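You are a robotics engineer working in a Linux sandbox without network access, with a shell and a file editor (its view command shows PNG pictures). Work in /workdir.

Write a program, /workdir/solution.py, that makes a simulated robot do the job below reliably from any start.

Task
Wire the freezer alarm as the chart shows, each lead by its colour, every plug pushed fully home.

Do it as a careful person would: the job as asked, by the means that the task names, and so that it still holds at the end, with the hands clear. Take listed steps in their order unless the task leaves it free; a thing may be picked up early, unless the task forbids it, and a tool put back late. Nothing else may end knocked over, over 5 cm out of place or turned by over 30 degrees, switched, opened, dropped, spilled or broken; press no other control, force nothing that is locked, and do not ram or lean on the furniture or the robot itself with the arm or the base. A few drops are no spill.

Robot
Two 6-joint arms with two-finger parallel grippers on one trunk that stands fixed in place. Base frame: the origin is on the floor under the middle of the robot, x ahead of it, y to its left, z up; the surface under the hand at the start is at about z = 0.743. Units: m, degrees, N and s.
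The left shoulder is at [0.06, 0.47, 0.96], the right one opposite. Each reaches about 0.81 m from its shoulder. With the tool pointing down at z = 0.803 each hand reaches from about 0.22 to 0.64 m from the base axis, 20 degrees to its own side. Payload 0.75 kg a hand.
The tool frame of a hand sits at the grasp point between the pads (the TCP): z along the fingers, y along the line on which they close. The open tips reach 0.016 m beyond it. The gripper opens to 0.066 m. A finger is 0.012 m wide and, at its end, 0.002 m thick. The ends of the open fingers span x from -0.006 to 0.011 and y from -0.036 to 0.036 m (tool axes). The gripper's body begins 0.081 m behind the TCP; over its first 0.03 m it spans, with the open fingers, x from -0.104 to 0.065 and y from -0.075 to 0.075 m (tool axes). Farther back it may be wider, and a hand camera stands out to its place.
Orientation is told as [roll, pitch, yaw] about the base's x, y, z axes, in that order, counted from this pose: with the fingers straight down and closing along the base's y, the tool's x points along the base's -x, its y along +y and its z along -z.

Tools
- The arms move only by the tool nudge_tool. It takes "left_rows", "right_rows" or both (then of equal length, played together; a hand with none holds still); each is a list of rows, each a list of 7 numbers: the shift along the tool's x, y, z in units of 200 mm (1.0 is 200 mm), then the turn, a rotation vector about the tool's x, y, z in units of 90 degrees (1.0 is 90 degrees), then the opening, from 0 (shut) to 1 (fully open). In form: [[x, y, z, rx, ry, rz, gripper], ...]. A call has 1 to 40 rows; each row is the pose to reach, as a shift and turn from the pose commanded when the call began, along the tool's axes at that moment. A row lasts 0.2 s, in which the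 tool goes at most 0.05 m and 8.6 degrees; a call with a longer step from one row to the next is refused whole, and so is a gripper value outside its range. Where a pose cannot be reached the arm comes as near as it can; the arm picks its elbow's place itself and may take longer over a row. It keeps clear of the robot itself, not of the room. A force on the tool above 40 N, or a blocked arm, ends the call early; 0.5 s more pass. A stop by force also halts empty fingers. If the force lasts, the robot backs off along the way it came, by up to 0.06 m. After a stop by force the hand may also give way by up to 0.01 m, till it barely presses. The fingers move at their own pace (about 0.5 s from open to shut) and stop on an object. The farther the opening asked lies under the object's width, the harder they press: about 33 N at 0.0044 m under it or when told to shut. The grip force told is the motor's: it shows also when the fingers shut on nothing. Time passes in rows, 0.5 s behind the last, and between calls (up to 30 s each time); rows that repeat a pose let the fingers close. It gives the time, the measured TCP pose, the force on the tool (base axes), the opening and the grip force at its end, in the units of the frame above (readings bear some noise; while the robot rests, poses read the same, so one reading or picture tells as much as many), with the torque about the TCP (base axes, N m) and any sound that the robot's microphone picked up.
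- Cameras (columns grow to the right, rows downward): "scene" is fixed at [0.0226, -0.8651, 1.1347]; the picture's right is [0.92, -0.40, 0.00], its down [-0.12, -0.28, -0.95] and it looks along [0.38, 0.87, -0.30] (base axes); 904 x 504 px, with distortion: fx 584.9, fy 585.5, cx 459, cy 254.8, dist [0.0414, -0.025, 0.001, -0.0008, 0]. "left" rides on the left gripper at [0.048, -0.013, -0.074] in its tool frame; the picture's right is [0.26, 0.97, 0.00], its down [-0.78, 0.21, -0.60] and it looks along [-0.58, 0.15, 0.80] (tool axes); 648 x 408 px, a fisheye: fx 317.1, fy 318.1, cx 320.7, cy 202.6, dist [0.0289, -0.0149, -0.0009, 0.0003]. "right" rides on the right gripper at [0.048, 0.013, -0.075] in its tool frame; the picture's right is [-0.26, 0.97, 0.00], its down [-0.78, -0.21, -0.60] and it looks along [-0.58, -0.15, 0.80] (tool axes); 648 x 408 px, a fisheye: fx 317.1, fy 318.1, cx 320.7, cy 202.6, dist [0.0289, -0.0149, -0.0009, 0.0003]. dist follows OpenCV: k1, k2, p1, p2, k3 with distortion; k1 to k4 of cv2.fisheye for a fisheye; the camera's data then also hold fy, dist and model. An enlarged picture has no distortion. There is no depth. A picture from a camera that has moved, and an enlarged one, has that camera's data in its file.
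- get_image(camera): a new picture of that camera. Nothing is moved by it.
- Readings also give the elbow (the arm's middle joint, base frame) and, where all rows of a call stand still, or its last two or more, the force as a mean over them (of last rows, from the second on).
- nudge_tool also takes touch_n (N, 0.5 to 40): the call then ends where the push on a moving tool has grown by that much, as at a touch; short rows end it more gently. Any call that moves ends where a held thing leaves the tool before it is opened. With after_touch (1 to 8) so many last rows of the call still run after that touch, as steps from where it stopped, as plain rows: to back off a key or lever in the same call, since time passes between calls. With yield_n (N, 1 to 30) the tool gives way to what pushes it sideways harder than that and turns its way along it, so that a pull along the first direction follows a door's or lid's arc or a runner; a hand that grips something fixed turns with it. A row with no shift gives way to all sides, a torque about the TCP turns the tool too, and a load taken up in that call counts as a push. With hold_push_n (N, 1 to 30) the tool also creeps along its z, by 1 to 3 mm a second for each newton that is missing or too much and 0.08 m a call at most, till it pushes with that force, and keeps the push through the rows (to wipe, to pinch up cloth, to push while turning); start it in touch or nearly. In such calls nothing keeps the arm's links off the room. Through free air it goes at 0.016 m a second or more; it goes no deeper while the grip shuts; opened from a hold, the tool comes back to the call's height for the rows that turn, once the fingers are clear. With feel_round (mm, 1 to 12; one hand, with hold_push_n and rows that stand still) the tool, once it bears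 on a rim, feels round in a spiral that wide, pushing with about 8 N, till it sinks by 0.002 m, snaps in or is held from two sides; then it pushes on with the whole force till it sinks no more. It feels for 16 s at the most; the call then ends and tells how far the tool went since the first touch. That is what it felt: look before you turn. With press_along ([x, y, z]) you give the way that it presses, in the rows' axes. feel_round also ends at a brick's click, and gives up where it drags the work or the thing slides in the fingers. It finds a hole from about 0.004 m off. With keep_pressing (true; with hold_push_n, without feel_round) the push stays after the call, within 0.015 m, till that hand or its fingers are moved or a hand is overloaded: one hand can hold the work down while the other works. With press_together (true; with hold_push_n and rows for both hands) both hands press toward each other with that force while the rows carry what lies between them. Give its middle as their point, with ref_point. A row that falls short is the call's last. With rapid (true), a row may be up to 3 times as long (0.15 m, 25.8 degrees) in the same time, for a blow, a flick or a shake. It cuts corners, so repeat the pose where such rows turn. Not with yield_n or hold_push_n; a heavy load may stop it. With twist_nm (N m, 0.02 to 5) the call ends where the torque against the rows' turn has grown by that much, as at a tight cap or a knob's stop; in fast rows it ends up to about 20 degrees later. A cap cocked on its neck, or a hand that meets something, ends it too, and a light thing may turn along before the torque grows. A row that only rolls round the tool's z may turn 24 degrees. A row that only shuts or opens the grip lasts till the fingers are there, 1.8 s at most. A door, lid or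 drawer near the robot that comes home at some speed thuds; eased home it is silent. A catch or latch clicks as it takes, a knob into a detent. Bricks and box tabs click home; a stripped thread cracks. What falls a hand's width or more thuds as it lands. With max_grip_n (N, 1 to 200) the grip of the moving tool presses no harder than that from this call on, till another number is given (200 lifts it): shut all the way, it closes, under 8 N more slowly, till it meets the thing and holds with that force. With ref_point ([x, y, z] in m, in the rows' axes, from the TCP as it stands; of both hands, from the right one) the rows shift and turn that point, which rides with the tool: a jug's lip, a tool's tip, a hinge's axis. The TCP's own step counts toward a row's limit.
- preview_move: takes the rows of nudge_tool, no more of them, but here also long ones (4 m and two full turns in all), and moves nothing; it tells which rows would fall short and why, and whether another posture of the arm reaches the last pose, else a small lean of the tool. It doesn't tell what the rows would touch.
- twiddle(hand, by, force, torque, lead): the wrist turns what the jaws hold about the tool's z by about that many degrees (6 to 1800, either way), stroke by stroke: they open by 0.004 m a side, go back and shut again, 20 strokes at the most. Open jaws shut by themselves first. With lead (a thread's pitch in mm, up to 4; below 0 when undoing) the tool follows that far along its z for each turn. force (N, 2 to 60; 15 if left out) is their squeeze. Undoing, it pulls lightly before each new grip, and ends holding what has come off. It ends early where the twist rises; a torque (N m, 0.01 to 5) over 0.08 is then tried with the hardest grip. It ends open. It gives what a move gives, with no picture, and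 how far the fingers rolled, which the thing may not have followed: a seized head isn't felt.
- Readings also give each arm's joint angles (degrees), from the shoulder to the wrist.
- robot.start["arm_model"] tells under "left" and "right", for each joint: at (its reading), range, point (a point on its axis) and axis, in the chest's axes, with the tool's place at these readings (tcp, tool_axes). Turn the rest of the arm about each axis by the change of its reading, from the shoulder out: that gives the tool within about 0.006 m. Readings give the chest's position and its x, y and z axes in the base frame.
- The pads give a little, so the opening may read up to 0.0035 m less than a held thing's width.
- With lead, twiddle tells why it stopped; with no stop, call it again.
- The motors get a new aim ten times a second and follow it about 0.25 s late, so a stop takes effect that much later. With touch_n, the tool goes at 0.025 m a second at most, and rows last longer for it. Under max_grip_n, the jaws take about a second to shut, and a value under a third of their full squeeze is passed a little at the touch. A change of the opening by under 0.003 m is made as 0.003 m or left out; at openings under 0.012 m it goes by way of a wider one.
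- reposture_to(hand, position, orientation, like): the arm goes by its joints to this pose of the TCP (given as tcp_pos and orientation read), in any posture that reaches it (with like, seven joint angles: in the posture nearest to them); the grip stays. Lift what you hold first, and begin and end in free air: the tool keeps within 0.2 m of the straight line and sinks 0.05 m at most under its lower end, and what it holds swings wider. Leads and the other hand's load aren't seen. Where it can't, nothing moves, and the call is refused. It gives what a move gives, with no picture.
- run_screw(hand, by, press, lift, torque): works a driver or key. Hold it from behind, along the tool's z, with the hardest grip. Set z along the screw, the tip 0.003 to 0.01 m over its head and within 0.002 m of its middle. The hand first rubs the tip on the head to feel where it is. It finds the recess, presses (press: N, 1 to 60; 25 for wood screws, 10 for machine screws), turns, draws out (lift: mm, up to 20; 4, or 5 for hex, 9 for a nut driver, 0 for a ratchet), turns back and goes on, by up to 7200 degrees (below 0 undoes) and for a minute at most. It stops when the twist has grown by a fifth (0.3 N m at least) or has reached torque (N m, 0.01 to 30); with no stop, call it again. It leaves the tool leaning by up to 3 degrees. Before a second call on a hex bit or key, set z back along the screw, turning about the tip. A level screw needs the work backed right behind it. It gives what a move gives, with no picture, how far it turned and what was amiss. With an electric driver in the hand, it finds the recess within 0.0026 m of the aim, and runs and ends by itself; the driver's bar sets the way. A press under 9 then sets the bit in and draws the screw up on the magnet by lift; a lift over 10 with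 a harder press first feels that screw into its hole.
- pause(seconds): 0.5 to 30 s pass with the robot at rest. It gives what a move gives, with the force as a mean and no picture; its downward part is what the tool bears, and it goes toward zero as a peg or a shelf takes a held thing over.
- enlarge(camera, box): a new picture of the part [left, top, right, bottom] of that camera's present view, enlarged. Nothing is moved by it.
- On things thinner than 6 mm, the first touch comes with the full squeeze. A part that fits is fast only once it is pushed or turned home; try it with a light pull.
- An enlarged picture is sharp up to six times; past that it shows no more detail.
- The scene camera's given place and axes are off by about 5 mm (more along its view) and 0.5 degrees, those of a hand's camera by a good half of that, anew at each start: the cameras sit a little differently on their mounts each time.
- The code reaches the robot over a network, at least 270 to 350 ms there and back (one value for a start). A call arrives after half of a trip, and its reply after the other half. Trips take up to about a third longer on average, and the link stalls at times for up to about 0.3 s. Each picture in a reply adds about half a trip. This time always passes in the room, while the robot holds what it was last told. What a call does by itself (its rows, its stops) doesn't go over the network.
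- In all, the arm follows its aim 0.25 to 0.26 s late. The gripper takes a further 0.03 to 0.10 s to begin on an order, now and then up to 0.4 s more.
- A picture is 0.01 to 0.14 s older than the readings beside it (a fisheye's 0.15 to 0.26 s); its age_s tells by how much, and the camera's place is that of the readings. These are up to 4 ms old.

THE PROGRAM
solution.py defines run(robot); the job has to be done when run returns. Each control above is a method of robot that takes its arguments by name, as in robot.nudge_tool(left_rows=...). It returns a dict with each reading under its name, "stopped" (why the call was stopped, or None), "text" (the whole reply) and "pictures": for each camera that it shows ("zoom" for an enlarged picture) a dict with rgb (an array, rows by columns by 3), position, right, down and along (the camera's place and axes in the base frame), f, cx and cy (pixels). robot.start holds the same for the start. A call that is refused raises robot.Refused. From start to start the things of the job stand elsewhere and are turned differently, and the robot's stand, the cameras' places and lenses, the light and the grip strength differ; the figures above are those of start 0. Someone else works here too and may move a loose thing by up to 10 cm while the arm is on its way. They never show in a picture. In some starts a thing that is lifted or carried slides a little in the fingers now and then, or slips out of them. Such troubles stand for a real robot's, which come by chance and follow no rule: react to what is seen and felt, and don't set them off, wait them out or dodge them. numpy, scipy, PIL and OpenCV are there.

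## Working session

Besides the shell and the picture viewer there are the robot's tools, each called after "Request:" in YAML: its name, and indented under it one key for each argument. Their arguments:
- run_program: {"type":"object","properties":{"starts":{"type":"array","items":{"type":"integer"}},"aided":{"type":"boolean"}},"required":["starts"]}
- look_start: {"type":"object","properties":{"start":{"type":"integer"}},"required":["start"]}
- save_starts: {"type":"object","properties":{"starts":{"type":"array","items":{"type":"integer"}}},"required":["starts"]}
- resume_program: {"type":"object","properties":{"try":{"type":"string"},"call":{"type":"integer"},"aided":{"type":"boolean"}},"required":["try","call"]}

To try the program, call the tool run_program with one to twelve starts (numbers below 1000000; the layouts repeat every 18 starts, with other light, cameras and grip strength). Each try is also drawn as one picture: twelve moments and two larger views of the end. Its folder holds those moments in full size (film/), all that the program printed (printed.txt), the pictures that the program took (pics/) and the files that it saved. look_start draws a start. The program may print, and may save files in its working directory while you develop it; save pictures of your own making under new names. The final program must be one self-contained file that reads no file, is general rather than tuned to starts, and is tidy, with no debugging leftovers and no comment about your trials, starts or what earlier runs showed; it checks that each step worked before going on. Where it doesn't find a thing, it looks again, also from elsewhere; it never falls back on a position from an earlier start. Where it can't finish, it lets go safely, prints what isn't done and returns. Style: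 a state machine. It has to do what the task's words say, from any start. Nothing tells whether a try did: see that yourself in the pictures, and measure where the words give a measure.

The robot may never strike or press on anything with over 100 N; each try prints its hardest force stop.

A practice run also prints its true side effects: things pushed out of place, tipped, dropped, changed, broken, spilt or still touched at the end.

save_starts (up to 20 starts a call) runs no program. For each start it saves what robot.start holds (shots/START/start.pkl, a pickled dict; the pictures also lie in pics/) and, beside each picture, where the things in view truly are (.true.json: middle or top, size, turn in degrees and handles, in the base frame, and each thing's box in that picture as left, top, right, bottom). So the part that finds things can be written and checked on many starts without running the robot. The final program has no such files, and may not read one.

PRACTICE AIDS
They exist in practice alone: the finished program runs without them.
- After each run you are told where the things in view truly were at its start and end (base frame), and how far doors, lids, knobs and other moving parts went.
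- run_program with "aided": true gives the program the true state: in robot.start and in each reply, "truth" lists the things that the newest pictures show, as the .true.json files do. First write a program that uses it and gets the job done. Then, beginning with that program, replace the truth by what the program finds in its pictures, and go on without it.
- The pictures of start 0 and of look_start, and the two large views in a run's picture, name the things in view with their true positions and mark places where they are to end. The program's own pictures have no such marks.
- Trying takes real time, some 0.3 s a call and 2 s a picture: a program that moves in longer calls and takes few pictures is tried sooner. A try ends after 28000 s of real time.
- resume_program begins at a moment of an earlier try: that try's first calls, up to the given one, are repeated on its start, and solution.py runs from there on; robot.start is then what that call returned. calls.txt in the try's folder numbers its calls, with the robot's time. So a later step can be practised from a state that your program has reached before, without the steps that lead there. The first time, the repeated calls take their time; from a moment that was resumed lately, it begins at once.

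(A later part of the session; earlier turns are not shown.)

```bash
cd /workdir/src; cat s1_geometry.py s2_model.py s3_vision.py
```

```text
"""Wire the freezer alarm as its chart shows, with every plug pushed fully home.

Lengths are in millimetres. Poses are 4 x 4 matrices, most of them in the board's frame: its origin
is the alarm unit's middle socket, x runs into the sockets, y to the left and z up. A plug's frame
sits where the pin leaves the body, with x along the pin. The state machine is the class Wiring.
"""
import contextlib
import copy
import itertools
from collections import Counter
from dataclasses import dataclass

import cv2
import numpy as np
from scipy.optimize import least_squares, linear_sum_assignment
from scipy.spatial import KDTree
from scipy.spatial.transform import Rotation


class Setback(Exception):
    """A step did not work out; the state machine decides how to go on."""


# ---------------------------------------------------------------------------------------------
# Poses
# ---------------------------------------------------------------------------------------------

def frame(rotation, position):
    pose = np.eye(4)
    pose[:3, :3], pose[:3, 3] = rotation, position
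    return pose


def shift(x=0.0, y=0.0, z=0.0):
    return frame(np.eye(3), (x, y, z))


def turn(axis, degrees):
    i, j = {"x": (1, 2), "y": (2, 0), "z": (0, 1)}[axis]
    pose = np.eye(4)
    pose[i, i] = pose[j, j] = np.cos(np.radians(degrees))
    pose[j, i] = np.sin(np.radians(degrees))
    pose[i, j] = -pose[j, i]
    return pose


def invert(pose):
    return frame(pose[:3, :3].T, -pose[:3, :3].T @ pose[:3, 3])


def apply(pose, points):
    return np.asarray(points, float) @ pose[:3, :3].T + pose[:3, 3]


def from_vector(vector):
    """The pose for a shift and a rotation vector in degrees."""
    return frame(Rotation.from_rotvec(np.radians(vector[3:])).as_matrix(), vector[:3])


def to_vector(pose):
    return np.r_[pose[:3, 3], np.degrees(Rotation.from_matrix(pose[:3, :3]).as_rotvec())]


def heading(pose):
    """The direction of a pose's x axis as seen from above, in degrees."""
    return np.degrees(np.arctan2(pose[1, 0], pose[0, 0]))


def unit(vectors):
    return vectors / (np.linalg.norm(vectors, axis=-1, keepdims=True) + 1e-12)


def grid(*axes):
    return np.stack(np.meshgrid(*axes, indexing="ij"), -1).reshape(-1, len(axes)).astype(float)


def fill(low, high, step):
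    """Points that fill a box, corners included."""
    return grid(*(np.linspace(a, b, int(np.ceil((b - a) / step)) + 1) for a, b in zip(low, high)))


# ---------------------------------------------------------------------------------------------
# The things of the job
# ---------------------------------------------------------------------------------------------

@dataclass(frozen=True)
class Socket:
    name: str
    y: float
    on_alarm: bool
    radius: float = 2.2
    depth: float = 14.0

    @property
    def mouth(self):
        return shift(y=self.y)

    def __str__(self):
        return f"the alarm's {self.name}" if self.on_alarm else f"the {self.name} box"


SOCKETS = (
    Socket("LAMP", 360, False), Socket("WHITE FREEZER", 220, False),
    Socket("A", 90, True), Socket("B", 45, True), Socket("BELL", 0, True),
    Socket("LAMP", -45, True), Socket("DC IN", -90, True, 3.25, 10.0),
    Socket("BLACK FREEZER", -180, False), Socket("BELL", -280, False),
    Socket("BATTERY", -380, False, 3.25, 10.0),
)
BOXES = {
    "lamp": ((0, 325, -30), (68, 395, 33)),
    "dome": ((16, 342, 33), (52, 378, 72)),
    "white": ((0, 179, -30), (60, 261, 37)),
    "white probe": ((22, 212, 37), (38, 228, 77)),
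    "alarm": ((0, -119, -30), (80, 119, 62)),
    "black": ((0, -221, -30), (60, -139, 37)),
    "black probe": ((22, -188, 37), (38, -172, 77)),
    "bell": ((0, -316, -30), (70, -244, 43)),
    "battery": ((0, -416, -30), (85, -344, 37)),
    "board": ((-8, -440, -45), (98, 425, -30)),
    "chart": ((120, -360, -45), (350, 360, 330)),
}
TABLE_Z = -45.0
TABLE_HEIGHT = 740.0
WORK_AREA = ((-297, -628), (40, 628))
PLUG_RADIUS = 6.5
PLUG_Z = TABLE_Z + PLUG_RADIUS
PLUG_MIDDLE = -14.0
PLUG_SEATED_X = 1.0
PLUG_BODY = ((0, 5.8), (-0.2, 6.3), (-0.7, 6.5), (-26.7, 6.5), (-27.35, 6.33), (-27.83, 5.85),
             (-28, 5.2))
PLUG_SLEEVE = ((-28, 4.2), (-38, 3.05))
PLUG_PIN = ((0, 3.2), (14, 3.2))
PLUG_CORD = ((-38, 2.4), (-52, 4.0))

# Lowest and highest hue in degrees, and least saturation.
LEAD_COLOURS = {
    "red": (-35, 12, 0.5), "orange": (12, 36, 0.5), "yellow": (38, 70, 0.45),
    "green": (95, 170, 0.4), "purple": (250, 310, 0.35),
}
COLOURS = {**LEAD_COLOURS, "blue": (195, 240, 0.5), "wood": (20, 50, 0.25)}

# Text, y of its middle, z of its base line, height, width, and whether it is light on dark.
LABELS = (
    ("LAMP", 360.35, 12.72, 14.25, 57.62, True), ("WHITE", 220.35, 24.38, 8.72, 40.34, False),
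    ("FREEZER", 220.33, 10.68, 8.78, 58.42, False), ("A", 90.22, 12.19, 12.87, 13.55, False),
    ("B", 45.3, 12.23, 12.93, 13.45, False), ("BELL", 0.26, 13.84, 9.77, 37.0, False),
    ("LAMP", -44.69, 14.2, 9.02, 36.78, False), ("DC IN", -89.65, 14.02, 9.41, 37.22, False),
    ("Frostrell", 88.0, 43.83, 7.22, 41.43, False), ("FREEZER", 37.52, 43.83, 7.22, 48.37, False),
    ("ALARM", -7.74, 43.83, 7.22, 37.31, False), ("BLACK", -179.76, 24.28, 8.85, 43.85, True),
    ("FREEZER", -179.76, 10.62, 8.85, 58.45, True), ("BELL", -279.86, 16.52, 16.3, 61.47, True),
    ("BATTERY", -379.88, 17.3, 9.35, 61.69, True),
)

# The typeface at a height of 100: each letter's advance, outline and holes.
GLYPHS = {
    "A": (105.0, "101,0 80,0 72,26 33,26 25,0 4,0 40,100 65,100 | 52,85 38,41 67,41"),
    "B": (105.0, "91,10 80,3 71,1 10,0 10,100 67,99 80,96 86,91 92,82 91,67 84,57 74,53 87,49 "
                 "97,38 98,24 96,16 | 71,67 71,76 66,82 57,84 31,84 31,60 60,60 66,62 | 77,34 "
                 "72,41 63,44 31,44 31,16 69,17 76,24"),
    "C": (105.0, "67,-1 49,-1 29,5 19,12 9,29 6,50 9,72 19,88 34,98 56,101 76,98 91,89 100,74 "
                 "81,69 76,77 70,82 62,85 51,85 37,79 30,69 27,56 28,40 32,27 40,19 52,15 68,17 "
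                 "77,23 83,34 101,27 94,15 87,8 80,4"),
    "D": (105.0, "85,87 95,72 99,51 96,32 88,17 79,8 64,2 10,0 10,100 61,99 75,94 | 63,80 50,84 "
                 "31,84 31,16 53,16 61,19 67,23 74,32 78,46 77,61 72,72"),
    "E": (96.9, "10,0 10,100 88,100 88,84 31,84 31,59 84,59 84,43 31,43 31,16 91,16 91,0"),
    "F": (88.8, "83,100 83,84 31,84 31,53 82,53 82,37 31,37 31,0 10,0 10,100"),
    "H": (105.0, "95,0 74,0 74,43 31,43 31,0 10,0 10,100 31,100 31,60 74,60 74,100 95,100"),
    "I": (40.4, "10,0 10,100 31,100 31,0"),
    "K": (105.0, "104,0 79,0 43,46 31,36 31,0 10,0 10,100 31,100 31,55 76,100 100,100 57,58"),
    "L": (88.8, "84,0 10,0 10,100 31,100 31,16 84,16"),
    "M": (121.1, "111,0 93,0 93,82 68,0 53,0 27,82 28,0 10,0 10,100 38,100 61,25 83,100 111,100"),
    "N": (105.0, "95,0 71,0 27,77 28,0 10,0 10,100 34,100 78,22 77,100 95,100"),
    "P": (96.9, "82,92 90,82 92,73 91,59 86,49 78,41 66,36 31,35 31,0 10,0 10,100 60,100 75,96 "
                "| 69,77 58,83 31,84 31,51 56,51 65,54 70,63"),
    "R": (105.0, "102,0 78,0 55,38 31,38 31,0 10,0 10,100 71,99 80,97 90,90 97,75 96,60 87,48 "
                 "75,42 | 74,77 63,83 31,84 31,54 61,54 70,57 75,65"),
    "T": (88.8, "87,100 87,84 55,84 55,0 34,0 34,84 2,84 2,100"),
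    "W": (137.2, "111,0 86,0 69,79 50,0 25,0 0,100 21,100 39,20 57,100 81,100 98,20 116,100 "
                 "137,100"),
    "Y": (96.9, "59,0 38,0 38,41 2,100 24,100 48,58 73,100 95,100 59,41"),
    "Z": (88.8, "85,0 4,0 4,15 58,84 10,84 10,100 82,100 82,85 28,16 85,16"),
    "r": (56.6, "10,0 10,77 29,77 29,60 35,72 39,76 46,78 54,77 54,61 46,62 39,60 32,51 30,41 "
                "30,0"),
    "o": (88.8, "83,38 81,22 73,9 60,1 44,-1 28,1 16,9 8,22 6,38 8,55 16,68 28,76 44,78 61,76 "
                "73,68 81,55 | 52,63 39,64 35,62 29,53 27,38 28,27 33,17 39,13 49,13 54,15 "
                "60,24 62,38 61,50 58,58"),
    "s": (80.8, "69,7 55,0 35,-1 19,2 9,10 5,19 23,22 28,14 41,12 51,13 56,19 56,24 52,27 22,35"
                " 11,44 9,51 8,59 10,65 17,72 27,77 45,78 57,76 68,69 73,58 55,56 51,63 41,65 "
                "30,63 26,57 28,53 31,51 59,43 70,36 74,30 75,22 74,16"),
    "t": (48.4, "30,-1 22,0 16,4 13,10 11,63 2,63 2,77 12,77 19,95 31,95 31,77 46,77 46,63 "
                "31,63 32,19 36,13 47,13 47,1"),
    "e": (80.8, "42,-1 26,1 15,9 8,21 6,39 8,56 15,68 27,76 42,78 56,75 67,67 74,54 76,35 27,35"
                " 30,20 38,13 49,13 53,16 56,21 75,19 67,8 56,1 | 27,47 57,47 52,61 48,64 42,66"
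                " 35,64 31,61"),
    "l": (40.4, "10,0 10,105 30,105 30,0"),
    " ": (40.4, ""),
}
KERNING = {"AT": -10.8, "RY": -5.4, " A": -8.0}


def set_text(text):
    """The text's outlines, each with a flag for holes, and its width."""
    outlines, x = [], 0.0
    for index, letter in enumerate(text):
        advance, shape = GLYPHS[letter]
        for number, part in enumerate(filter(None, shape.split("|"))):
            corners = np.array([corner.split(",") for corner in part.split()], float)
            outlines.append((corners + (x, 0), number > 0))
        x += advance + KERNING.get(text[index:index + 2], 0)
    return outlines, x


def trace(corners, step, closed=True):
    """Evenly spaced points along a polyline, with its direction at each."""
    corners = np.vstack([corners, corners[:1]]) if closed else np.asarray(corners, float)
    sides = np.diff(corners, axis=0)
    ends = np.r_[0, np.cumsum(np.linalg.norm(sides, axis=1))]
    along = np.arange(step / 2, ends[-1], step)
    side = np.searchsorted(ends, along) - 1
    directions = unit(sides[side])
    return corners[side] + directions * (along - ends[side])[:, None], directions


def face_edges():
    """Points on the edges of all labels and sockets, with normals toward the lighter side."""
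    loops = []
    for text, middle, base, height, width, light in LABELS:
        outlines, length = set_text(text)
        for corners, hole in outlines:
            y = middle - (corners[:, 0] / length - 0.5) * width
            loops.append((np.c_[y, base + corners[:, 1] * height / 100], light != hole))
    angles = np.linspace(0, 2 * np.pi, 24, endpoint=False)
    for socket in SOCKETS:
        loops.append((socket.radius * np.c_[np.cos(angles), np.sin(angles)] + (socket.y, 0), False))
    points, normals = [], []
    for corners, light in loops:
        along, directions = trace(corners, 0.8)
        inward = np.sign(cv2.contourArea(np.float32(corners), True))
        points.append(along)
        normals.append(directions[:, ::-1] * (-1, 1) * (inward if light else -inward))
    return tuple(np.insert(np.vstack(part), 0, 0, axis=1) for part in (points, normals))


FACE_POINTS, FACE_NORMALS = face_edges()


def revolve(profile):
    """The corners of a solid of revolution about x."""
    angles = np.linspace(0, 2 * np.pi, 40, endpoint=False)
    return np.vstack([np.c_[np.full(40, x), radius * np.cos(angles), radius * np.sin(angles)]
                      for x, radius in profile])


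# ---------------------------------------------------------------------------------------------
# The hand, in its tool frame
# ---------------------------------------------------------------------------------------------

TOOL_DOWN = np.diag([-1.0, 1.0, -1.0, 1.0])
FULL_OPENING = 66.0
TIP_Z = 16.0
TIP_HALF_WIDTH = 5.0
FINGER_END = ((8.05, 9.1, 0), (4.94, 1.42, 16.5), (4.94, -0.07, 16), (-4.94, -0.07, 16),
              (-10.5, 1.47, 0))
HAND_BODY = np.vstack([fill(low, high, 13) for low, high in (
    ((-22, -76, -98), (22, 76, -74)), ((-35, -25, -133), (34, 25, -90)),
    ((-112, -21, -132), (-55, 21, -85)), ((45, -23, -98), (66, 23, -76)),
    ((-28, -28, -230), (28, 28, -133)))])
PLATFORM = ((-400, -625, 785), (180, 625, 836))


def finger_points(opening, side):
    """Points on the long edges of one finger."""
    z, stations = np.linspace(TIP_Z, -74, 16), (-75, -50, -35, TIP_Z)
    inner = (22, 28, 22.8, TIP_HALF_WIDTH), (6, 6, 4.6, 0)
    outer = (18, 20, 16.6, TIP_HALF_WIDTH), (27, 28, 26, 1.5)
    return np.vstack([np.c_[edge * np.interp(z, stations, x),
                            side * (opening / 2 + np.interp(z, stations, y)), z]
                      for edge in (-1, 1) for x, y in (inner, outer)])


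# ---------------------------------------------------------------------------------------------
# Pictures
# ---------------------------------------------------------------------------------------------

class Picture:
    """A picture with its lens, its camera's pose and a mask of the part that nothing hides."""

    def __init__(self, data, gains=1.0):
        self.rgb = np.float32(data["rgb"] * np.asarray(gains))
        self.size = np.array(self.rgb.shape[1::-1])
        self.focal = np.array([data["f"], data.get("fy", data["f"])])
        self.centre = np.array([data["cx"], data["cy"]])
        self.model, self.distortion = data.get("model"), data.get("dist")
        left, _, right = np.linalg.svd(np.column_stack([data["right"], data["down"], data["along"]]))
        self.pose = frame(left @ right, 1000 * np.array(data["position"]))
        self.free = np.ones(self.rgb.shape[:2], np.float32)

    def project(self, points):
        """Pixels of points that are given in the camera's frame."""
        across, ahead, k = points[..., :2], points[..., 2:], self.distortion
        if self.model == "fisheye":
            radius = np.linalg.norm(across, axis=-1, keepdims=True) + 1e-9
            angle = np.minimum(np.arctan2(radius, ahead), 1.7)
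            flat = across / radius * angle * np.polyval([*k[::-1], 1], angle ** 2)
        else:
            flat = np.clip(across / np.maximum(ahead, 0.1), -2, 2)
            if k is not None:
                square = (flat ** 2).sum(-1, keepdims=True)
                flat = flat * np.polyval([k[1], k[0], 1], np.minimum(square, 1.5))
        return flat * self.focal + self.centre

    def pixels(self, points):
        return self.project(apply(invert(self.pose), points))

    def hide(self, points):
        self.blank(self.free, apply(invert(self.pose), points))

    def blank(self, mask, points):
        """Clears the part of a mask that a convex solid in the camera's frame covers."""
        hull = cv2.convexHull(np.int32(np.round(self.project(points))))
        cv2.fillConvexPoly(mask, hull, 0)
        cv2.polylines(mask, [hull], True, 0, 4)


def sample(image, pixels):
    """The image's values at any array of pixels; zero outside it."""
    flat = np.float32(pixels).reshape(-1, 2)
    padded = np.pad(flat, ((0, 1024 - len(flat) % 1024), (0, 0))).reshape(-1, 1024, 2)
    values = cv2.remap(image, padded, None, cv2.INTER_LINEAR).reshape(-1, *image.shape[2:])
    return values[:len(flat)].reshape(*pixels.shape[:-1], *image.shape[2:])


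def white_balance(picture):
    """The channel gains that make the picture's table and walls grey."""
    _, saturation, value = cv2.split(cv2.cvtColor(picture.rgb, cv2.COLOR_RGB2HSV))
    pale = (saturation < 0.35) & (value > 60) & (value < 245)
    grey = np.median(picture.rgb[pale], axis=0) if pale.any() else np.ones(3)
< truncated lines 338-459 >
...               gaps = ((self.picture.project(apply(trial, points)) - targets) * normals).sum(1)
                return np.r_[gaps, trust @ to_vector(invert(expected) @ trial)]

            for _ in range(4):
                gaps = misfit(pose)
                slopes = np.column_stack([misfit(pose @ from_vector(step)) - gaps
                                          for step in 0.001 * np.eye(6)]) / 0.001
                weights = np.ones(len(gaps))
                spread = reach / 4
                weights[:len(points)] = 40 / count / (spread ** 2 + gaps[:len(points)] ** 2)
                information = slopes.T @ (slopes * weights[:, None]) + 1e-4 * np.eye(6)
                pose = pose @ from_vector(-np.linalg.solve(information, slopes.T @ (weights * gaps)))
        doubt = np.linalg.inv(information) + np.diag([0.4, 0.4, 0.4, 0.15, 0.15, 0.15]) ** 2
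        support = (abs(gaps[:len(points)]) < reach / 2).sum() / count
        return Fit(pose, support, np.linalg.inv(np.linalg.cholesky(doubt)))


def within(millimetres, degrees):
    """The weights that keep a pose about this near to the expected one."""
    return np.diag(1 / np.r_[np.broadcast_to(millimetres, 3), np.broadcast_to(degrees, 3)])


class LabelOutline(Outline):
    """The labels and sockets within a span to either side of an origin on the boxes' fronts."""

    def __init__(self, picture, origin, span):
        super().__init__(picture, picture.rgb.mean(2))
        chosen = abs(FACE_POINTS[:, 1] - origin[1, 3]) < span
        self.points, self.rising = FACE_POINTS[chosen] - origin[:3, 3], FACE_NORMALS[chosen]

    def edges(self, pose):
        return self.flatten(pose, self.points, np.cross(self.rising, (1, 0, 0)), self.rising)


class FingerOutline(Outline):
    """The ends of both fingers against a lighter ground."""

    def __init__(self, picture, opening):
        super().__init__(picture, np.sqrt(picture.rgb.max(2)))
        parts = []
        for side in (-1, 1):
            corners = np.array(FINGER_END) * (1, side, 1) + (0, side * opening / 2, 0)
            points, tangents = trace(corners, 0.3, closed=False)
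            parts.append(np.hstack([points, tangents, unit(points - corners.mean(0))]))
        self.shape = np.hsplit(np.vstack(parts), 3)

    def edges(self, pose):
        return self.flatten(pose, *self.shape)


class PlugOutline(Outline):
    """The silhouette of a plug's body and sleeve."""

    SOLIDS = [revolve(part) for part in (PLUG_BODY, PLUG_SLEEVE, PLUG_PIN, PLUG_CORD)]

    def __init__(self, picture, colour):
        self.rgb = cv2.GaussianBlur(picture.rgb, (0, 0), 0.7)
        hue, saturation, value = cv2.split(cv2.cvtColor(self.rgb, cv2.COLOR_RGB2HSV))
        low, high, _ = COLOURS[colour]
        astray = abs((hue - (low + high) / 2 + 180) % 360 - 180) - (high - low) / 2
        tint = np.clip(0.7 - astray / 9, 0, 1) * saturation * value / (value + 30)
        super().__init__(picture, np.float32(tint))

    def edges(self, pose):
        parts = []
        for solid in self.SOLIDS[:2]:
            flat = np.float32(self.picture.project(apply(pose, solid)))
            points, tangents = trace(solid[cv2.convexHull(flat, returnPoints=False)[:, 0]], 0.25)
            edge = self.flatten(pose, points, tangents, unit(solid.mean(0) - points))
            bare = np.ones_like(self.picture.free)
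            for other in self.SOLIDS:
                if other is not solid:
                    self.picture.blank(bare, apply(pose, other))
            parts.append([part[sample(bare, edge[1]) > 0.99] for part in edge])
        return [np.vstack(part) for part in zip(*parts)]

    def slopes(self, lines, reach):
        if reach > 4:
            return super().slopes(lines, reach)
        values = np.sqrt(sample(self.rgb, lines))
        return np.linalg.norm(values[:, 2:] - values[:, :-2], axis=2)


def fit_fingers(picture, mount, opening):
    """The camera's true pose in the tool frame."""
    picture.free[:] = 1
    outline, expected = FingerOutline(picture, opening), invert(mount)
    trials = [shift(*expected[:3, 3] * change) @ expected for change in np.arange(-0.15, 0.16, 0.015)]
    pose = outline.search(trials, 0.12 * picture.focal[0], 2.0)[0]
    fit = outline.refine(pose, expected, within(5, 0.3), (8, 4, 2, 2))
    note("fingers", fit.support, to_vector(invert(fit.pose) @ expected))  # DEV
    if fit.support < 0.7:
        raise Setback("the fingertips do not stand out")
    return invert(fit.pose)


def fit_labels(picture, y, doubt, trust):
    """Where the labels near y are, if the picture's pose is good to within doubt millimetres."""
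    origin = shift(0, y, 15)
    expected = invert(picture.pose) @ origin
    distance = np.linalg.norm(expected[:3, 3])
    scale = picture.focal[0] / distance
    steps = int(doubt / distance * 20)
    trials = [shift(*expected[:3, 3] * (1 + 0.035 * farther)) @ turn("z", 2 * rolled)
              @ frame(expected[:3, :3], 0)
              for farther, rolled in itertools.product(range(-steps, steps + 1), repeat=2)]
    outline = LabelOutline(picture, origin, 65)
    pose = outline.search(trials, doubt * scale, max(1.0, 0.5 * scale))[0]
    fit = outline.refine(pose, expected, trust, (max(3.0, scale), 3, 2.5))
    for span in (125, 200):
        fit = LabelOutline(picture, origin, span).refine(fit.pose, expected, trust, (3, 2.5, 2.5))
    note("labels", y, "support", fit.support, "moved", to_vector(invert(expected) @ fit.pose))  # DEV
    draw(LabelOutline(picture, origin, 200), fit.pose)  # DEV
    if fit.support < 0.55:
        raise Setback("the labels are not where they were expected")
    fit.origin = origin
    return fit


def colour_share(picture, colour, pose):
    """How much of a plug's body at this pose shows the colour."""
    core = picture.pixels(apply(pose, fill((-26, -4, 0), (-2, 4, 0), 2)))
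    return sample(colour_masks(picture.rgb, [colour])[colour], core).mean()


def fit_plug(picture, colour, guess, doubt, trust, yaws=(0,), pitches=(0,)):
    """The pose of a plug that is within doubt millimetres of a guess, and turned from it by about
    one of these yaws and pitches."""
    expected = invert(picture.pose) @ guess
    distance = np.linalg.norm(expected[:3, 3])
    scale = picture.focal[0] / distance
    steps = int(doubt / distance * 15)
    trials = [shift(*expected[:3, 3] * 0.06 * farther) @ expected @ shift(PLUG_MIDDLE)
              @ turn("z", yaw) @ turn("y", pitch) @ shift(-PLUG_MIDDLE)
              for farther, yaw, pitch in itertools.product(range(-steps, steps + 1), yaws, pitches)]
    outline = PlugOutline(picture, colour)
    starts = outline.search(trials, doubt * scale, max(1.0, 0.6 * scale))[:3]
    fit = max((outline.refine(start, expected, trust, (max(5.0, 2 * scale), 5, 3, 2.5))
               for start in starts), key=lambda fit: fit.support)
    filled = colour_share(picture, colour, picture.pose @ fit.pose)
    note("plug", colour, "support", fit.support, "filled", filled, "moved", to_vector(invert(expected) @ fit.pose))  # DEV
    draw(outline, fit.pose)  # DEV
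    if fit.support < 0.5 or filled < 0.45:
        raise Setback(f"the {colour} plug is not where it was expected")
    return picture.pose @ fit.pose


# ---------------------------------------------------------------------------------------------
# Loose plugs and cords on the table
# ---------------------------------------------------------------------------------------------

@dataclass
class Plug:
    """A plug, with the points of other leads that lie near it, in its own frame."""
    colour: str
    pose: np.ndarray
    score: float = 0.0
    clutter: np.ndarray = None

    @property
    def middle(self):
        return apply(self.pose, (PLUG_MIDDLE, 0, 0))


class TableView:
    """A picture's colours laid out on the table, one cell to a millimetre."""

    CORNER = np.array(WORK_AREA[0])
    SHAPE = tuple(np.ptp(WORK_AREA, axis=0))
    CELLS = grid(*map(np.arange, *WORK_AREA), (PLUG_Z,)).reshape(*SHAPE, 3).swapaxes(0, 1)
    LOOKALIKES = {"red": ("bell",), "orange": ("board", "dome"), "yellow": ("board", "dome")}
    # Patches round a plug's middle, and how much its colour there speaks for or against it.
    TEMPLATE = ((fill((-12.5, -5), (12.5, 5), 2.5), 1.0),
                (fill((-28, -1.5), (-16, 1.5), 3), 0.3),
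                (grid(np.arange(-22, 15, 4), (-13, -10, 10, 13)), -0.8),
                (fill((17, -5), (26, 5), 2.5), -0.7))

    def __init__(self, picture):
        self.eye = picture.pose[:3, 3]
        pixels = picture.pixels(self.CELLS)
        self.masks = colour_masks(sample(picture.rgb, pixels), LEAD_COLOURS)
        for colour, mask in self.masks.items():
            free = picture.free.copy()
            for name in self.LOOKALIKES.get(colour, ()):
                low, high = np.array(BOXES[name]) + ((-2,), (2,))
                for y in np.arange(low[1], high[1], 20):
                    block = grid((low[0], high[0]), (y, y + 20), (low[2], high[2]))
                    picture.blank(free, apply(invert(picture.pose), block))
            mask *= sample(free, pixels) > 0.99
            mask *= cv2.dilate(cv2.erode(mask, np.ones((25, 25))), np.ones((41, 41))) == 0
        self.any = sum(self.masks.values())
        self.shown = sample(picture.rgb * picture.free[..., None], pixels)  # DEV

    def cords(self, but):
        """Points on all leads but one."""
        rows, columns = np.nonzero((self.any - self.masks[but])[::2, ::2])
        return self.CELLS[2 * rows, 2 * columns]

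    def plugs(self, colour):
        own = self.masks[colour]
        blobs = cv2.blur(own, (11, 11)) - cv2.blur(own, (45, 45))
        cords = self.cords(colour)
        for _ in range(6):
            _, height, _, cell = cv2.minMaxLoc(blobs)
            if height < 0.45:
                return
            cv2.circle(blobs, cell, 18, 0, -1)
            score, pose = self.match(own, cell)
            if score > 0.85:
                near = apply(invert(pose), cords)
                remote = np.linalg.norm(pose[:2, 3] - self.eye[:2]) / 2000
                yield Plug(colour, pose, score - remote, near[np.linalg.norm(near, axis=1) < 70])

    def match(self, own, cell):
        """The best score and pose of a plug near a cell; other leads may lie across it."""
        perhaps = (own + self.any) / 2
        places = grid(np.arange(-12, 13, 1.5), np.arange(-12, 13, 1.5)) + cell
        best = (-np.inf, None)
        for yaw in range(-180, 180, 8):
            spin = turn("z", yaw)
            scores = sum(weight * sample(perhaps if weight > 0 else own,
                                         places[:, None] + patch @ spin[:2, :2].T).mean(1)
                         for patch, weight in self.TEMPLATE)
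            if scores.max() > best[0]:
                middle = places[scores.argmax()] + self.CORNER
                best = scores.max(), shift(*middle, PLUG_Z) @ spin @ shift(-PLUG_MIDDLE)
        return best


# ---------------------------------------------------------------------------------------------
# The chart
# ---------------------------------------------------------------------------------------------

def straight_strokes(mask, rightward):
    """The left and right ends of the longest straight strokes in a mask."""
    strokes = []
    for contour in cv2.findContours(np.uint8(mask), cv2.RETR_EXTERNAL, cv2.CHAIN_APPROX_NONE)[0]:
        middle, sides, angle = cv2.minAreaRect(contour)
        if max(sides) > max(15, 4 * min(sides)) and cv2.contourArea(contour) > 0.45 * np.prod(sides):
            along = turn("z", angle + 90 * (sides[1] > sides[0]))[:2, 0]
            strokes.append(middle + np.outer((-0.5, 0.5), along * np.sign(along @ rightward))
                           * max(sides))
    return sorted(strokes, key=lambda ends: -np.linalg.norm(ends[1] - ends[0]))[:4]


def find_bars(picture):
    """The colours of the chart's bars from the top down, and the pixels of their ends."""
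    middle = np.mean(BOXES["chart"], axis=0)
    rightward, downward = picture.pixels(middle - ((0, 9, 0), (4, 0, 9))) - picture.pixels(middle)
    masks = colour_masks(picture.rgb, LEAD_COLOURS)
    ladder = np.c_[grid(range(len(masks)), (0, 1)), np.ones(2 * len(masks))]
    best = (0.12, None, None)
    for bars in itertools.product(*(straight_strokes(mask, rightward) for mask in masks.values())):
        order = np.linalg.solve(np.c_[rightward, downward], np.mean(bars, axis=1).T)[1].argsort()
        ends = np.array(bars)[order].reshape(-1, 2)
        axes = np.linalg.lstsq(ladder, ends, rcond=None)[0]
        uneven = np.std(ladder @ axes - ends) / np.sqrt(abs(np.linalg.det(axes[:2])) + 1e-6)
        if uneven < best[0]:
            best = uneven, [list(masks)[index] for index in order], ends
    note("bars", best[:2])  # DEV
    if best[1] is None:
        raise Setback("the chart's coloured bars are not all in sight")
    return best[1:]


def draw_text(text, height, stretch):
    outlines, length = set_text(text)
    canvas = np.full((180, int(length) + 100), 255, np.uint8)
    cv2.fillPoly(canvas, [np.int32(corners * (1, -1) + (50, 140)) for corners, _ in outlines], 0)
    small = cv2.resize(canvas, None, fx=stretch * height / 100, fy=height / 100,
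                       interpolation=cv2.INTER_AREA)
    return cv2.GaussianBlur(np.float32(small), (0, 0), 0.8)


def read_wiring(picture):
    """The colour that the chart gives to each socket."""
    colours, ends = find_bars(picture)
    pitch, left, right, width = 50, 130, 300, 500
    layout = grid((np.arange(len(colours)) + 1) * pitch, (left, right))[:, ::-1]
    sheet = cv2.warpPerspective(picture.rgb.max(2), cv2.findHomography(ends, layout)[0],
                                (width, pitch * (len(colours) + 1)))
    sheet = cv2.GaussianBlur(sheet, (0, 0), 0.6)
    save_image("chart", sheet)  # DEV
    wiring = {}
    for on_alarm, column in ((True, sheet[:, :left]), (False, sheet[:, right:])):
        sockets = [socket for socket in SOCKETS if socket.on_alarm == on_alarm]
        scores = np.zeros((len(sockets), len(colours)))
        for (index, socket), height, stretch in itertools.product(
                enumerate(sockets), np.geomspace(11, 28, 50), (0.95, 1.06)):
            text = draw_text(socket.name, height, stretch)
            if text.shape[1] < column.shape[1]:
                likeness = cv2.matchTemplate(column, text, cv2.TM_CCOEFF_NORMED).max(1)
                rows = np.round((np.arange(len(likeness)) + len(text) / 2) / pitch).astype(int) - 1
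                np.maximum.at(scores[index], np.clip(rows, 0, len(colours) - 1), likeness)
        chosen = linear_sum_assignment(-scores)
        note("chart scores", scores[chosen], np.sort(scores, axis=1)[:, -2])  # DEV
        if np.sort(scores[chosen])[1] < 0.55:
            raise Setback("the chart's words are not legible")
        wiring.update({sockets[index]: colours[row] for index, row in zip(*chosen)})
    return wiring
```

```bash
cd /workdir/src; cat s4_arm.py s5_planning.py
```

```text
# ---------------------------------------------------------------------------------------------
# The arms
# ---------------------------------------------------------------------------------------------

class Linkage:
    """An arm's nominal kinematics in the base frame; joint angles are in radians."""

    UPPER_ARM = np.array([59.55, 0.0, 300.0])
    FOREARM = 300.0
    HAND = 199.7
    LIMITS = np.radians([(-150, 150), (-36, 67), (28, 168), (-150, 150), (8, 120), (-168, 168)])

    def __init__(self, side):
        self.shoulder = np.array([60.0, 470.0 * side, 960.0])

    def chain(self, joints):
        """The tool's pose, and a point on and the direction of each joint's axis."""
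        links = (shift(*self.shoulder), shift(), shift(*self.UPPER_ARM) @ turn("y", -90),
                 shift(self.FOREARM), shift(), shift())
        pose, points, axes = np.eye(4), [], []
        for link, axis, angle in zip(links, "zyyxyx", np.degrees(joints)):
            pose = pose @ link @ turn(axis, angle)
            points.append(pose[:3, 3])
            axes.append(pose[:3, "xyz".index(axis)])
        return pose @ shift(self.HAND) @ turn("y", 90), np.array(points), np.array(axes)

    def pose(self, joints):
        return self.chain(joints)[0]

    def jacobian(self, joints, point=(0, 0, 0)):
        """How a point given in the tool frame shifts, and the tool turns, with each joint."""
        pose, points, axes = self.chain(joints)
        return np.vstack([np.cross(axes, apply(pose, point) - points).T, axes.T])

    def solve(self, pose):
        """The joint angles for a pose, with the arm stretched out where it is too far."""
        wrist = apply(pose, (0, 0, -self.HAND)) - self.shoulder
        upper = np.linalg.norm(self.UPPER_ARM)
        crook = np.arctan2(self.UPPER_ARM[0], self.UPPER_ARM[2])
        cosine = (wrist @ wrist - upper ** 2 - self.FOREARM ** 2) / (2 * upper * self.FOREARM)
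        bend = np.arccos(np.clip(cosine, -1, 1))
        waist = np.arctan2(wrist[1], wrist[0])
        lean = (np.arctan2(np.hypot(*wrist[:2]), wrist[2]) - crook
                - np.arctan2(self.FOREARM * np.sin(bend), upper + self.FOREARM * np.cos(bend)))
        forearm = turn("z", np.degrees(waist)) @ turn("y", np.degrees(lean + bend + crook) - 90)
        rest = forearm.T @ pose @ turn("y", -90)
        return np.array([waist, lean, bend + crook, np.arctan2(rest[1, 0], -rest[2, 0]),
                         np.arccos(np.clip(rest[0, 0], -1, 1)), np.arctan2(rest[0, 1], rest[0, 2])])

    def margins(self, joints):
        """How many degrees each joint is inside its working range."""
        return np.degrees(np.minimum(joints - self.LIMITS[:, 0], self.LIMITS[:, 1] - joints))


class Arm:
    """One arm with its hand and camera. Its poses are true ones in the board's frame, except
    for reading and command, which are in the base frame as the motors know them."""

    STIFFNESS = 1000.0 * np.array([82, 255, 270, 65, 250, 20])
    # A joint sticks while its command is within a band; gravity shifts and widens that band in
    # proportion to the tool's leverage on the joint.
    FRICTION = np.radians([0.16, 0.1, 0.25, 0.22, 0.2, 0.23])
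    LOAD_FRICTION = np.radians([0, 0.7, 0.3, 0, 0, 0]) / 500
    SAG = np.radians([0, 1.0, 0.65, 1.8, 0.7, 0]) / 500
    MOST_WAIST_LAG = np.radians(6.6)
    FINGER_SEAT = shift(2.5)
    # Spread of the unknowns: the board's pose, the hand's seat, joint offsets and joint sag.
    UNKNOWNS = np.r_[40, 40, 15, 0.1, 0.1, 5, 2, 2, 2, 0.4, 0.4, 0.4,
                     0.005, 0.025, 0.025, 0.05, 0.05, 0.05, np.full(6, 5e-5)]

    def __init__(self, robot, name):
        self.robot, self.name = robot, name
        self.side = 1 if name == "left" else -1
        self.linkage = Linkage(self.side)
        self.read(robot.start)
        self.command, self.command_known = self.reading, False
        self.opening = self.width
        self.drag = np.zeros(6)
        self.lens = Picture(robot.start["pictures"][name])
        self.gains = white_balance(self.lens)
        self.nominal_mount = invert(self.reading) @ self.lens.pose
        self.mount = invert(self.FINGER_SEAT) @ self.nominal_mount
        self.expect_board(np.eye(4))

    def expect_board(self, guess):
        self.board_guess = guess
        self.errors = np.zeros(len(self.UNKNOWNS))
        self.sightings = []
        self.trim = np.eye(4)

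    def read(self, reply):
        rotation = Rotation.from_euler("xyz", reply[f"{self.name}_orientation"], degrees=True)
        position = 1000 * np.array(reply[f"{self.name}_tcp_pos"])
        self.reading = frame(rotation.as_matrix(), position) @ TOOL_DOWN
        self.joints = self.linkage.solve(self.reading)
        self.posture = list(reply[f"{self.name}_joint angles"])
        self.width = 1000 * reply[f"{self.name}_gripper_width"]
        self.force = np.linalg.norm(reply[f"{self.name}_contact_force"])
        self.heard = str(reply.get("heard", ""))

    @property
    def lag(self):
        return self.linkage.solve(self.command) - self.joints

    @property
    def board(self):
        return self.board_guess @ from_vector(self.errors[:6])

    @property
    def pose(self):
        return self.trim @ self.true_pose(self.joints, self.errors)

    def joint_errors(self, joints, errors):
        return errors[12:18] - errors[18:] * self.linkage.jacobian(joints)[2]

    def true_pose(self, joints, errors):
        tool = self.linkage.pose(joints + self.joint_errors(joints, errors)) @ self.FINGER_SEAT
        return invert(self.board_guess @ from_vector(errors[:6])) @ tool @ from_vector(errors[6:12])

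    def joints_for(self, pose):
        """The joint readings at which the tool truly has this pose."""
        seat = self.FINGER_SEAT @ from_vector(self.errors[6:12])
        true = self.linkage.solve(self.board @ invert(self.trim) @ pose @ invert(seat))
        return true - self.joint_errors(true - self.errors[12:18], self.errors)

    def reaches(self, pose):
        return self.linkage.margins(self.joints_for(pose)).min() > 0

    def calibrate(self, sighting):
        """Fits the board's pose and the arm's errors to all sightings of the labels."""
        self.sightings.append((self.joints, sighting))

        def misfit(errors):
            parts = [errors / self.UNKNOWNS]
            for joints, seen in self.sightings:
                expected = invert(self.true_pose(joints, errors) @ self.mount) @ seen.origin
                parts.append(seen.weights @ to_vector(invert(seen.pose) @ expected))
            return np.concatenate(parts)

        self.errors = least_squares(misfit, self.errors, x_scale=self.UNKNOWNS, loss="soft_l1",
                                    f_scale=2.5, max_nfev=30).x
        note("calibration", self.name, self.board[:3, 3], heading(self.board), self.errors[6:12], np.degrees(self.errors[12:18]), "worst", abs(misfit(self.errors)[24:]).max())  # DEV

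    def anchor(self, sighting):
        """Trims the arm's pose so that it agrees exactly with this sighting of the labels."""
        seen = sighting.origin @ invert(sighting.pose) @ invert(self.mount)
        self.trim = seen @ invert(self.true_pose(self.joints, self.errors))

    def drop_anchor(self):
        self.trim = np.eye(4)

    def look(self, box=None):
        """A new picture, enlarged to the box if one is given, with its camera's true pose."""
        if box is None:
            data = self.robot.get_image(camera=self.name)["pictures"][self.name]
        else:
            data = self.robot.enlarge(camera=self.name, box=box)["pictures"]["zoom"]
        picture = Picture(data, self.gains)
        self.reading = picture.pose @ invert(self.nominal_mount)
        self.joints = self.linkage.solve(self.reading)
        picture.pose = self.pose @ self.mount
        for side in (-1, 1):
            picture.hide(apply(self.pose, finger_points(self.width, side)))
        keep(self, picture)  # DEV
        return picture

    def look_at(self, points, margin):
        """An enlarged picture of these points."""
        pixels = self.lens.project(apply(invert(self.pose @ self.mount), points))
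        low = np.clip(pixels.min(0) - margin, 0, self.lens.size - 110)
        high = np.clip(pixels.max(0) + margin, low + 110, self.lens.size)
        return self.look([int(value) for value in (*low, *high)])

    def settle_command(self):
        """Commands the present pose outright, where the last command is not known exactly."""
        if self.command_known:
            return
        pose = self.linkage.pose(self.joints + self.band(self.joints)[0])
        angles = Rotation.from_matrix((pose @ TOOL_DOWN)[:3, :3]).as_euler("xyz", degrees=True)
        with contextlib.suppress(self.robot.Refused):
            reply = self.robot.reposture_to(hand=self.name, position=(pose[:3, 3] / 1000).tolist(),
                                            orientation=angles.tolist(), like=self.posture)
            self.command, self.command_known = pose, True
            self.take(reply)

    def take(self, reply):
        self.read(reply)
        note_reply(self, reply)  # DEV
        if reply["stopped"]:
            self.command, self.command_known = self.reading, False
            raise Setback(f"the {self.name} arm was {reply['stopped']}")

    def play(self, commands):
        """Sends commanded poses, one for each row."""
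        for first in range(0, len(commands), 18):
            batch = commands[first:first + 18]
            steps = [to_vector(invert(self.command) @ pose) for pose in batch]
            grip = min(1.0, self.opening / FULL_OPENING)
            rows = [np.r_[step[:3] / 200, step[3:] / 90, grip].tolist() for step in steps]
            reply = self.robot.nudge_tool(**{f"{self.name}_rows": rows})
            self.command = batch[-1]
            self.take(reply)

    def glide(self, joints, step):
        """The commanded poses that lead to these joint angles, the tool going straight."""
        start, goal = self.linkage.solve(self.command), self.linkage.pose(joints)
        way = goal[:3, 3] - self.command[:3, 3]
        count = int(max(np.linalg.norm(way) / step, np.degrees(abs(joints - start).max()) / 9)) + 1
        while True:
            poses = [self.command]
            for part in np.arange(1, count + 1) / count:
                between = start + part * (joints - start)
                for _ in range(3):
                    miss = self.command[:3, 3] + part * way - self.linkage.pose(between)[:3, 3]
                    lever = self.linkage.jacobian(between)[:3, :3]
                    between[:3] += np.linalg.solve(lever.T @ lever + 900 * np.eye(3), lever.T @ miss)
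                poses.append(self.linkage.pose(between))
            moves = np.array([to_vector(invert(a) @ b) for a, b in zip(poses, poses[1:])])
            excess = max(np.linalg.norm(moves[:, :3], axis=1).max() / 45,
                         np.linalg.norm(moves[:, 3:], axis=1).max() / 6.5)
            if excess <= 1:
                return poses[1:]
            count = int(count * excess) + 1

    def band(self, joints):
        """The middle and half the width of the lags at which each joint sticks."""
        leverage = self.linkage.jacobian(joints)[2]
        return self.SAG * leverage + self.drag, self.FRICTION + self.LOAD_FRICTION * abs(leverage)

    def learn_drag(self, before):
        """Shifts each joint's band to agree with a move through free air."""
        middle, width = self.band(self.joints)
        moved, tension = self.joints - before, self.lag - middle
        trust = np.clip((np.degrees(abs(moved)) - 0.08) / 0.4, 0, 0.4)
        change = trust * (tension - np.sign(moved) * width)
        self.drag += np.clip(change, 0.6 * (tension - width), 0.6 * (tension + width))

    def travel(self, pose, step=30.0):
        """Goes to a pose through free air, to within a few millimetres."""
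        joints = self.joints_for(pose)
        if self.linkage.margins(joints).min() < -2.5:
            raise Setback(f"the {self.name} arm cannot reach its goal")
        self.drag /= 2
        middle, width = self.band(joints)
        note_path(self, self.glide(joints, step))  # DEV
        self.play(self.glide(joints + middle + np.clip(joints - self.joints, -width, width), step))

    def steer(self, pose, point=(0, 0, TIP_Z), turning=True):
        """A short move that brings a point of the tool to its place in this pose, allowing for
        the joints that stick until their command has crossed their band."""
        goal = self.linkage.pose(self.joints_for(pose))
        spin = to_vector(goal @ invert(self.reading))[3:]
        spin *= turning and np.linalg.norm(spin) > 1.0
        error = self.board[:3, :3] @ (apply(pose, point) - apply(self.pose, point))
        jacobian = self.linkage.jacobian(self.joints, point)
        middle, width = self.band(self.joints)
        tension, move = self.lag - middle, error.copy()
        for _ in range(300):
            pull = tension + np.linalg.solve(jacobian, np.r_[move, np.radians(spin)])
            miss = error - jacobian[:3] @ (pull - np.clip(pull, -width, width))
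            if np.linalg.norm(miss) < 0.1:
                break
            move += 0.3 * miss
        before, pivot = self.joints, shift(*apply(self.command, point))
        count = int(max(np.linalg.norm(move) / 4, np.linalg.norm(spin) / 3)) + 1
        self.play([pivot @ from_vector(np.r_[move, spin] * part) @ invert(pivot) @ self.command
                   for part in np.arange(1, count + 1) / count])
        self.learn_drag(before)

    def give(self, point, force):
        """How far the joints yield to a push along the board's x at a point of the tool. What the
        waist cannot bear is made up for by leaning sideways."""
        ahead, aside = self.board[:3, :2].T @ self.linkage.jacobian(self.joints, point)[:3]
        torques, most = ahead * force, self.MOST_WAIST_LAG * self.STIFFNESS[0]
        torques += aside * (np.clip(torques[0], -most, most) - torques[0]) / aside[0]
        return torques / self.STIFFNESS

    def press(self, pose, point, force):
        """Slides on along the board's x to a pose, pushing with this force."""
        middle, width = self.band(self.joints)
        forward = np.r_[self.board[:3, 0], 0, 0, 0]
        rates = np.linalg.solve(self.linkage.jacobian(self.joints), forward)
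        lag = middle + np.clip(3 * rates, -width, width) + self.give(point, force)
        self.play(self.glide(self.joints_for(pose) + lag, 8.0))

    def rock(self, pose, point, force):
        """Pushes with this force while swinging a little about the point, to undo a jam."""
        lag = self.band(self.joints)[0] + self.give(point, force)
        pivot = shift(*apply(pose, point))
        swings = [self.joints_for(pivot @ turn("z", 1.8 * side) @ invert(pivot) @ pose) + lag
                  for side in (1, 1, 0, -1, -1, 0)]
        self.play(self.glide(swings[0], 15.0) + [self.linkage.pose(swing) for swing in swings[1:]])

    def relax(self):
        """Takes the load off the joints without moving the tool."""
        self.play(self.glide(self.joints + self.band(self.joints)[0], 15.0))

    def grip(self, opening):
        self.opening = opening
        self.play([self.command] * 3)


# ---------------------------------------------------------------------------------------------
# Planning
# ---------------------------------------------------------------------------------------------

GRASP_OPENING = 19.0
VIEW_OPENING = 36.0
HOVER = 60.0
TRANSIT_Z = 65.0
STAND_OFF = 22.0
HAND_POINTS = np.vstack([HAND_BODY, *(finger_points(GRASP_OPENING, side) for side in (-1, 1))])


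@dataclass
class Job:
    """One arm takes one plug, either to its socket or first to a better spot on the table."""
    socket: Socket
    arm: Arm
    cost: float
    plug: Plug = None
    grip: np.ndarray = None
    spot: np.ndarray = None

    @property
    def level_grip(self):
        """The grip, rolled about the pin until both fingertips are equally high."""
        return invert(held_pose(invert(self.grip)))


def attitude(yaw=0.0, tilt=0.0, roll=0.0):
    """The tool facing along a heading, with its fingers tilted forward and rolled sideways."""
    return turn("z", yaw) @ turn("x", roll) @ turn("y", -tilt) @ TOOL_DOWN


def view_pose(arm, target, yaw, tilt, distance):
    """The pose from which the hand's camera sees a point clear of the fingers."""
    sight = arm.mount[:3, 3] + distance * unit(np.array([-0.2, 0.1 * arm.side, 1.0]))
    return shift(*target) @ attitude(yaw, tilt) @ shift(*-sight)


def grip_pose(tilt, roll, along):
    """The tool's pose in a lying plug's frame, with the fingertips all but on the table."""
    pose = attitude(0, tilt, roll)
    corners = apply(pose, grid((-TIP_HALF_WIDTH, TIP_HALF_WIDTH), (-9, 9), (0,)))
    depth = (PLUG_RADIUS - 0.5 + corners[:, 2].min()) / -pose[2, 2]
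    return shift(along) @ pose @ shift(z=depth - TIP_Z)


def clearance(arm, pose):
    """How far the hand is from the boxes, the chart and the robot's own platform."""
    def gap(points, box):
        return np.linalg.norm(points - np.clip(points, *box), axis=1).min()

    points = apply(pose, HAND_POINTS)
    return min(gap(apply(arm.board, points), PLATFORM) - 12,
               *(gap(points, box) for box in BOXES.values()))


def strain(arm, *poses):
    """How awkward these poses are for an arm; infinite if one of them cannot be taken."""
    joints = np.array([arm.joints_for(pose) for pose in poses])
    margin = arm.linkage.margins(joints).min()
    room = min(clearance(arm, pose) for pose in poses) if margin > 0 else 0
    if room < 4:
        return np.inf
    return max(0, 15 - margin) + max(0, 10 - room) * 2 + max(0, np.degrees(abs(joints[:, 3]).max()) - 80) / 5


def insertion_roll(arm, socket, held):
    """The cost and angle of the best roll about the pin for pushing a held plug into a socket."""
    def cost(roll):
        home = socket.mouth @ turn("x", roll) @ invert(held)
        return abs(roll) / 3 + strain(arm, home, shift(-socket.depth - STAND_OFF) @ home,
                                      shift(-50, 0, TRANSIT_Z) @ home)

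    lever = abs(apply(invert(arm.board), arm.linkage.shoulder)[1] - socket.y)
    return min((cost(roll) + max(0, lever - 420) / 6, roll) for roll in range(-30, 31, 10))


def grips(arm, plug, tilts, rolls, places):
    """The cost and pose of each way to grip a plug that the arm can manage."""
    x, y = plug.clutter[:, 0], abs(plug.clutter[:, 1])
    for tilt, roll in itertools.product(tilts, rolls):
        crowding, along = min((((y < 12) & (x < along + 7) & (x > along - 7 - tilt / 5)).sum()
                               + abs(along - PLUG_MIDDLE), along) for along in places)
        grip = grip_pose(tilt, roll, along)
        cost = strain(arm, plug.pose @ grip, plug.pose @ grip @ shift(z=-HOVER))
        if cost < np.inf:
            yield cost + crowding + abs(roll) * (tilt + 10) / 60, grip


def direct_job(arm, plug, socket):
    """The best way for an arm to take a plug straight to its socket, if there is one."""
    jobs = []
    for tilt in (30, 24, 18, 37):
        pushing, _ = insertion_roll(arm, socket, invert(grip_pose(tilt, 0, PLUG_MIDDLE)))
        if pushing < np.inf:
            rolls = [roll for roll in range(-24, 25, 8) if abs(roll) + tilt < 48]
            jobs += [Job(socket, arm, cost + pushing + abs(tilt - 30) / 2, plug, grip)
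                     for cost, grip in grips(arm, plug, [tilt], rolls, (-11, -14, -17, -20))]
    return min(jobs, key=lambda job: job.cost, default=None)


def free_spots(plug, socket, cords, tether):
    """Places to lay a plug down, the best first; tether is where the lead's other end is fixed."""
    places = grid(np.arange(-270, -95, 20), np.arange(-500, 501, 25), (PLUG_Z,))
    goal = np.array([-120, socket.y, PLUG_Z])
    if tether is not None:
        span = max(np.linalg.norm(plug.middle - tether), np.linalg.norm(goal - tether) + 50)
        places = places[np.linalg.norm(places - tether, axis=1) < span]
    room = KDTree(cords).query(places)[0] if len(cords) else np.inf
    costs = (np.linalg.norm(places - plug.middle, axis=1) + 0.5 * np.linalg.norm(places - goal, axis=1)
             + 12 * np.maximum(0, 32 - room))
    old = heading(plug.pose)
    spots = sorted((cost + 0.8 * abs(yaw - old), index, yaw) for index, cost in enumerate(costs)
                   for yaw in range(-90, 91, 30))
    return [shift(*places[index]) @ turn("z", yaw) @ shift(-PLUG_MIDDLE) for _, index, yaw in spots]


def moving_job(arms, plug, socket, spots):
    """The best way to move a plug to a spot from where it can go straight to its socket."""
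    usual = grip_pose(30, 0, PLUG_MIDDLE)
    taker = min(arms, key=lambda arm: insertion_roll(arm, socket, invert(usual))[0])
    ways = [min((Job(socket, arm, cost + 40, plug, grip) for cost, grip in grips(
        arm, plug, (-12, 0, 12, 24, 36), range(-30, 31, 10), (-6, -10, -14, -18, -22, -33))),
        key=lambda job: job.cost, default=None) for arm in arms]
    for job in sorted(filter(None, ways), key=lambda job: job.cost):
        level = job.level_grip
        for spot in spots:
            if (taker.reaches(shift(15, -25 * taker.side) @ spot @ usual)
                    and strain(job.arm, spot @ level, shift(z=100) @ spot @ level) < 14
                    and strain(taker, spot @ usual, spot @ usual @ shift(z=-HOVER)) < 5):
                job.spot = spot
                return job
    return None


def held_pose(pose):
    """A plug's pose in the tool frame, rolled about its pin to line up with the fingers."""
    up = unit(np.cross(pose[:3, 0], (0, 1, 0)))
    return frame(np.column_stack([pose[:3, 0], np.cross(up, pose[:3, 0]), up]), pose[:3, 3])


def upright(pose):
    """A plug's pose, rolled about its pin so that its y axis is level."""
    return (shift(*pose[:3, 3]) @ turn("z", heading(pose))
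            @ turn("y", -np.degrees(np.arcsin(pose[2, 0]))))
```

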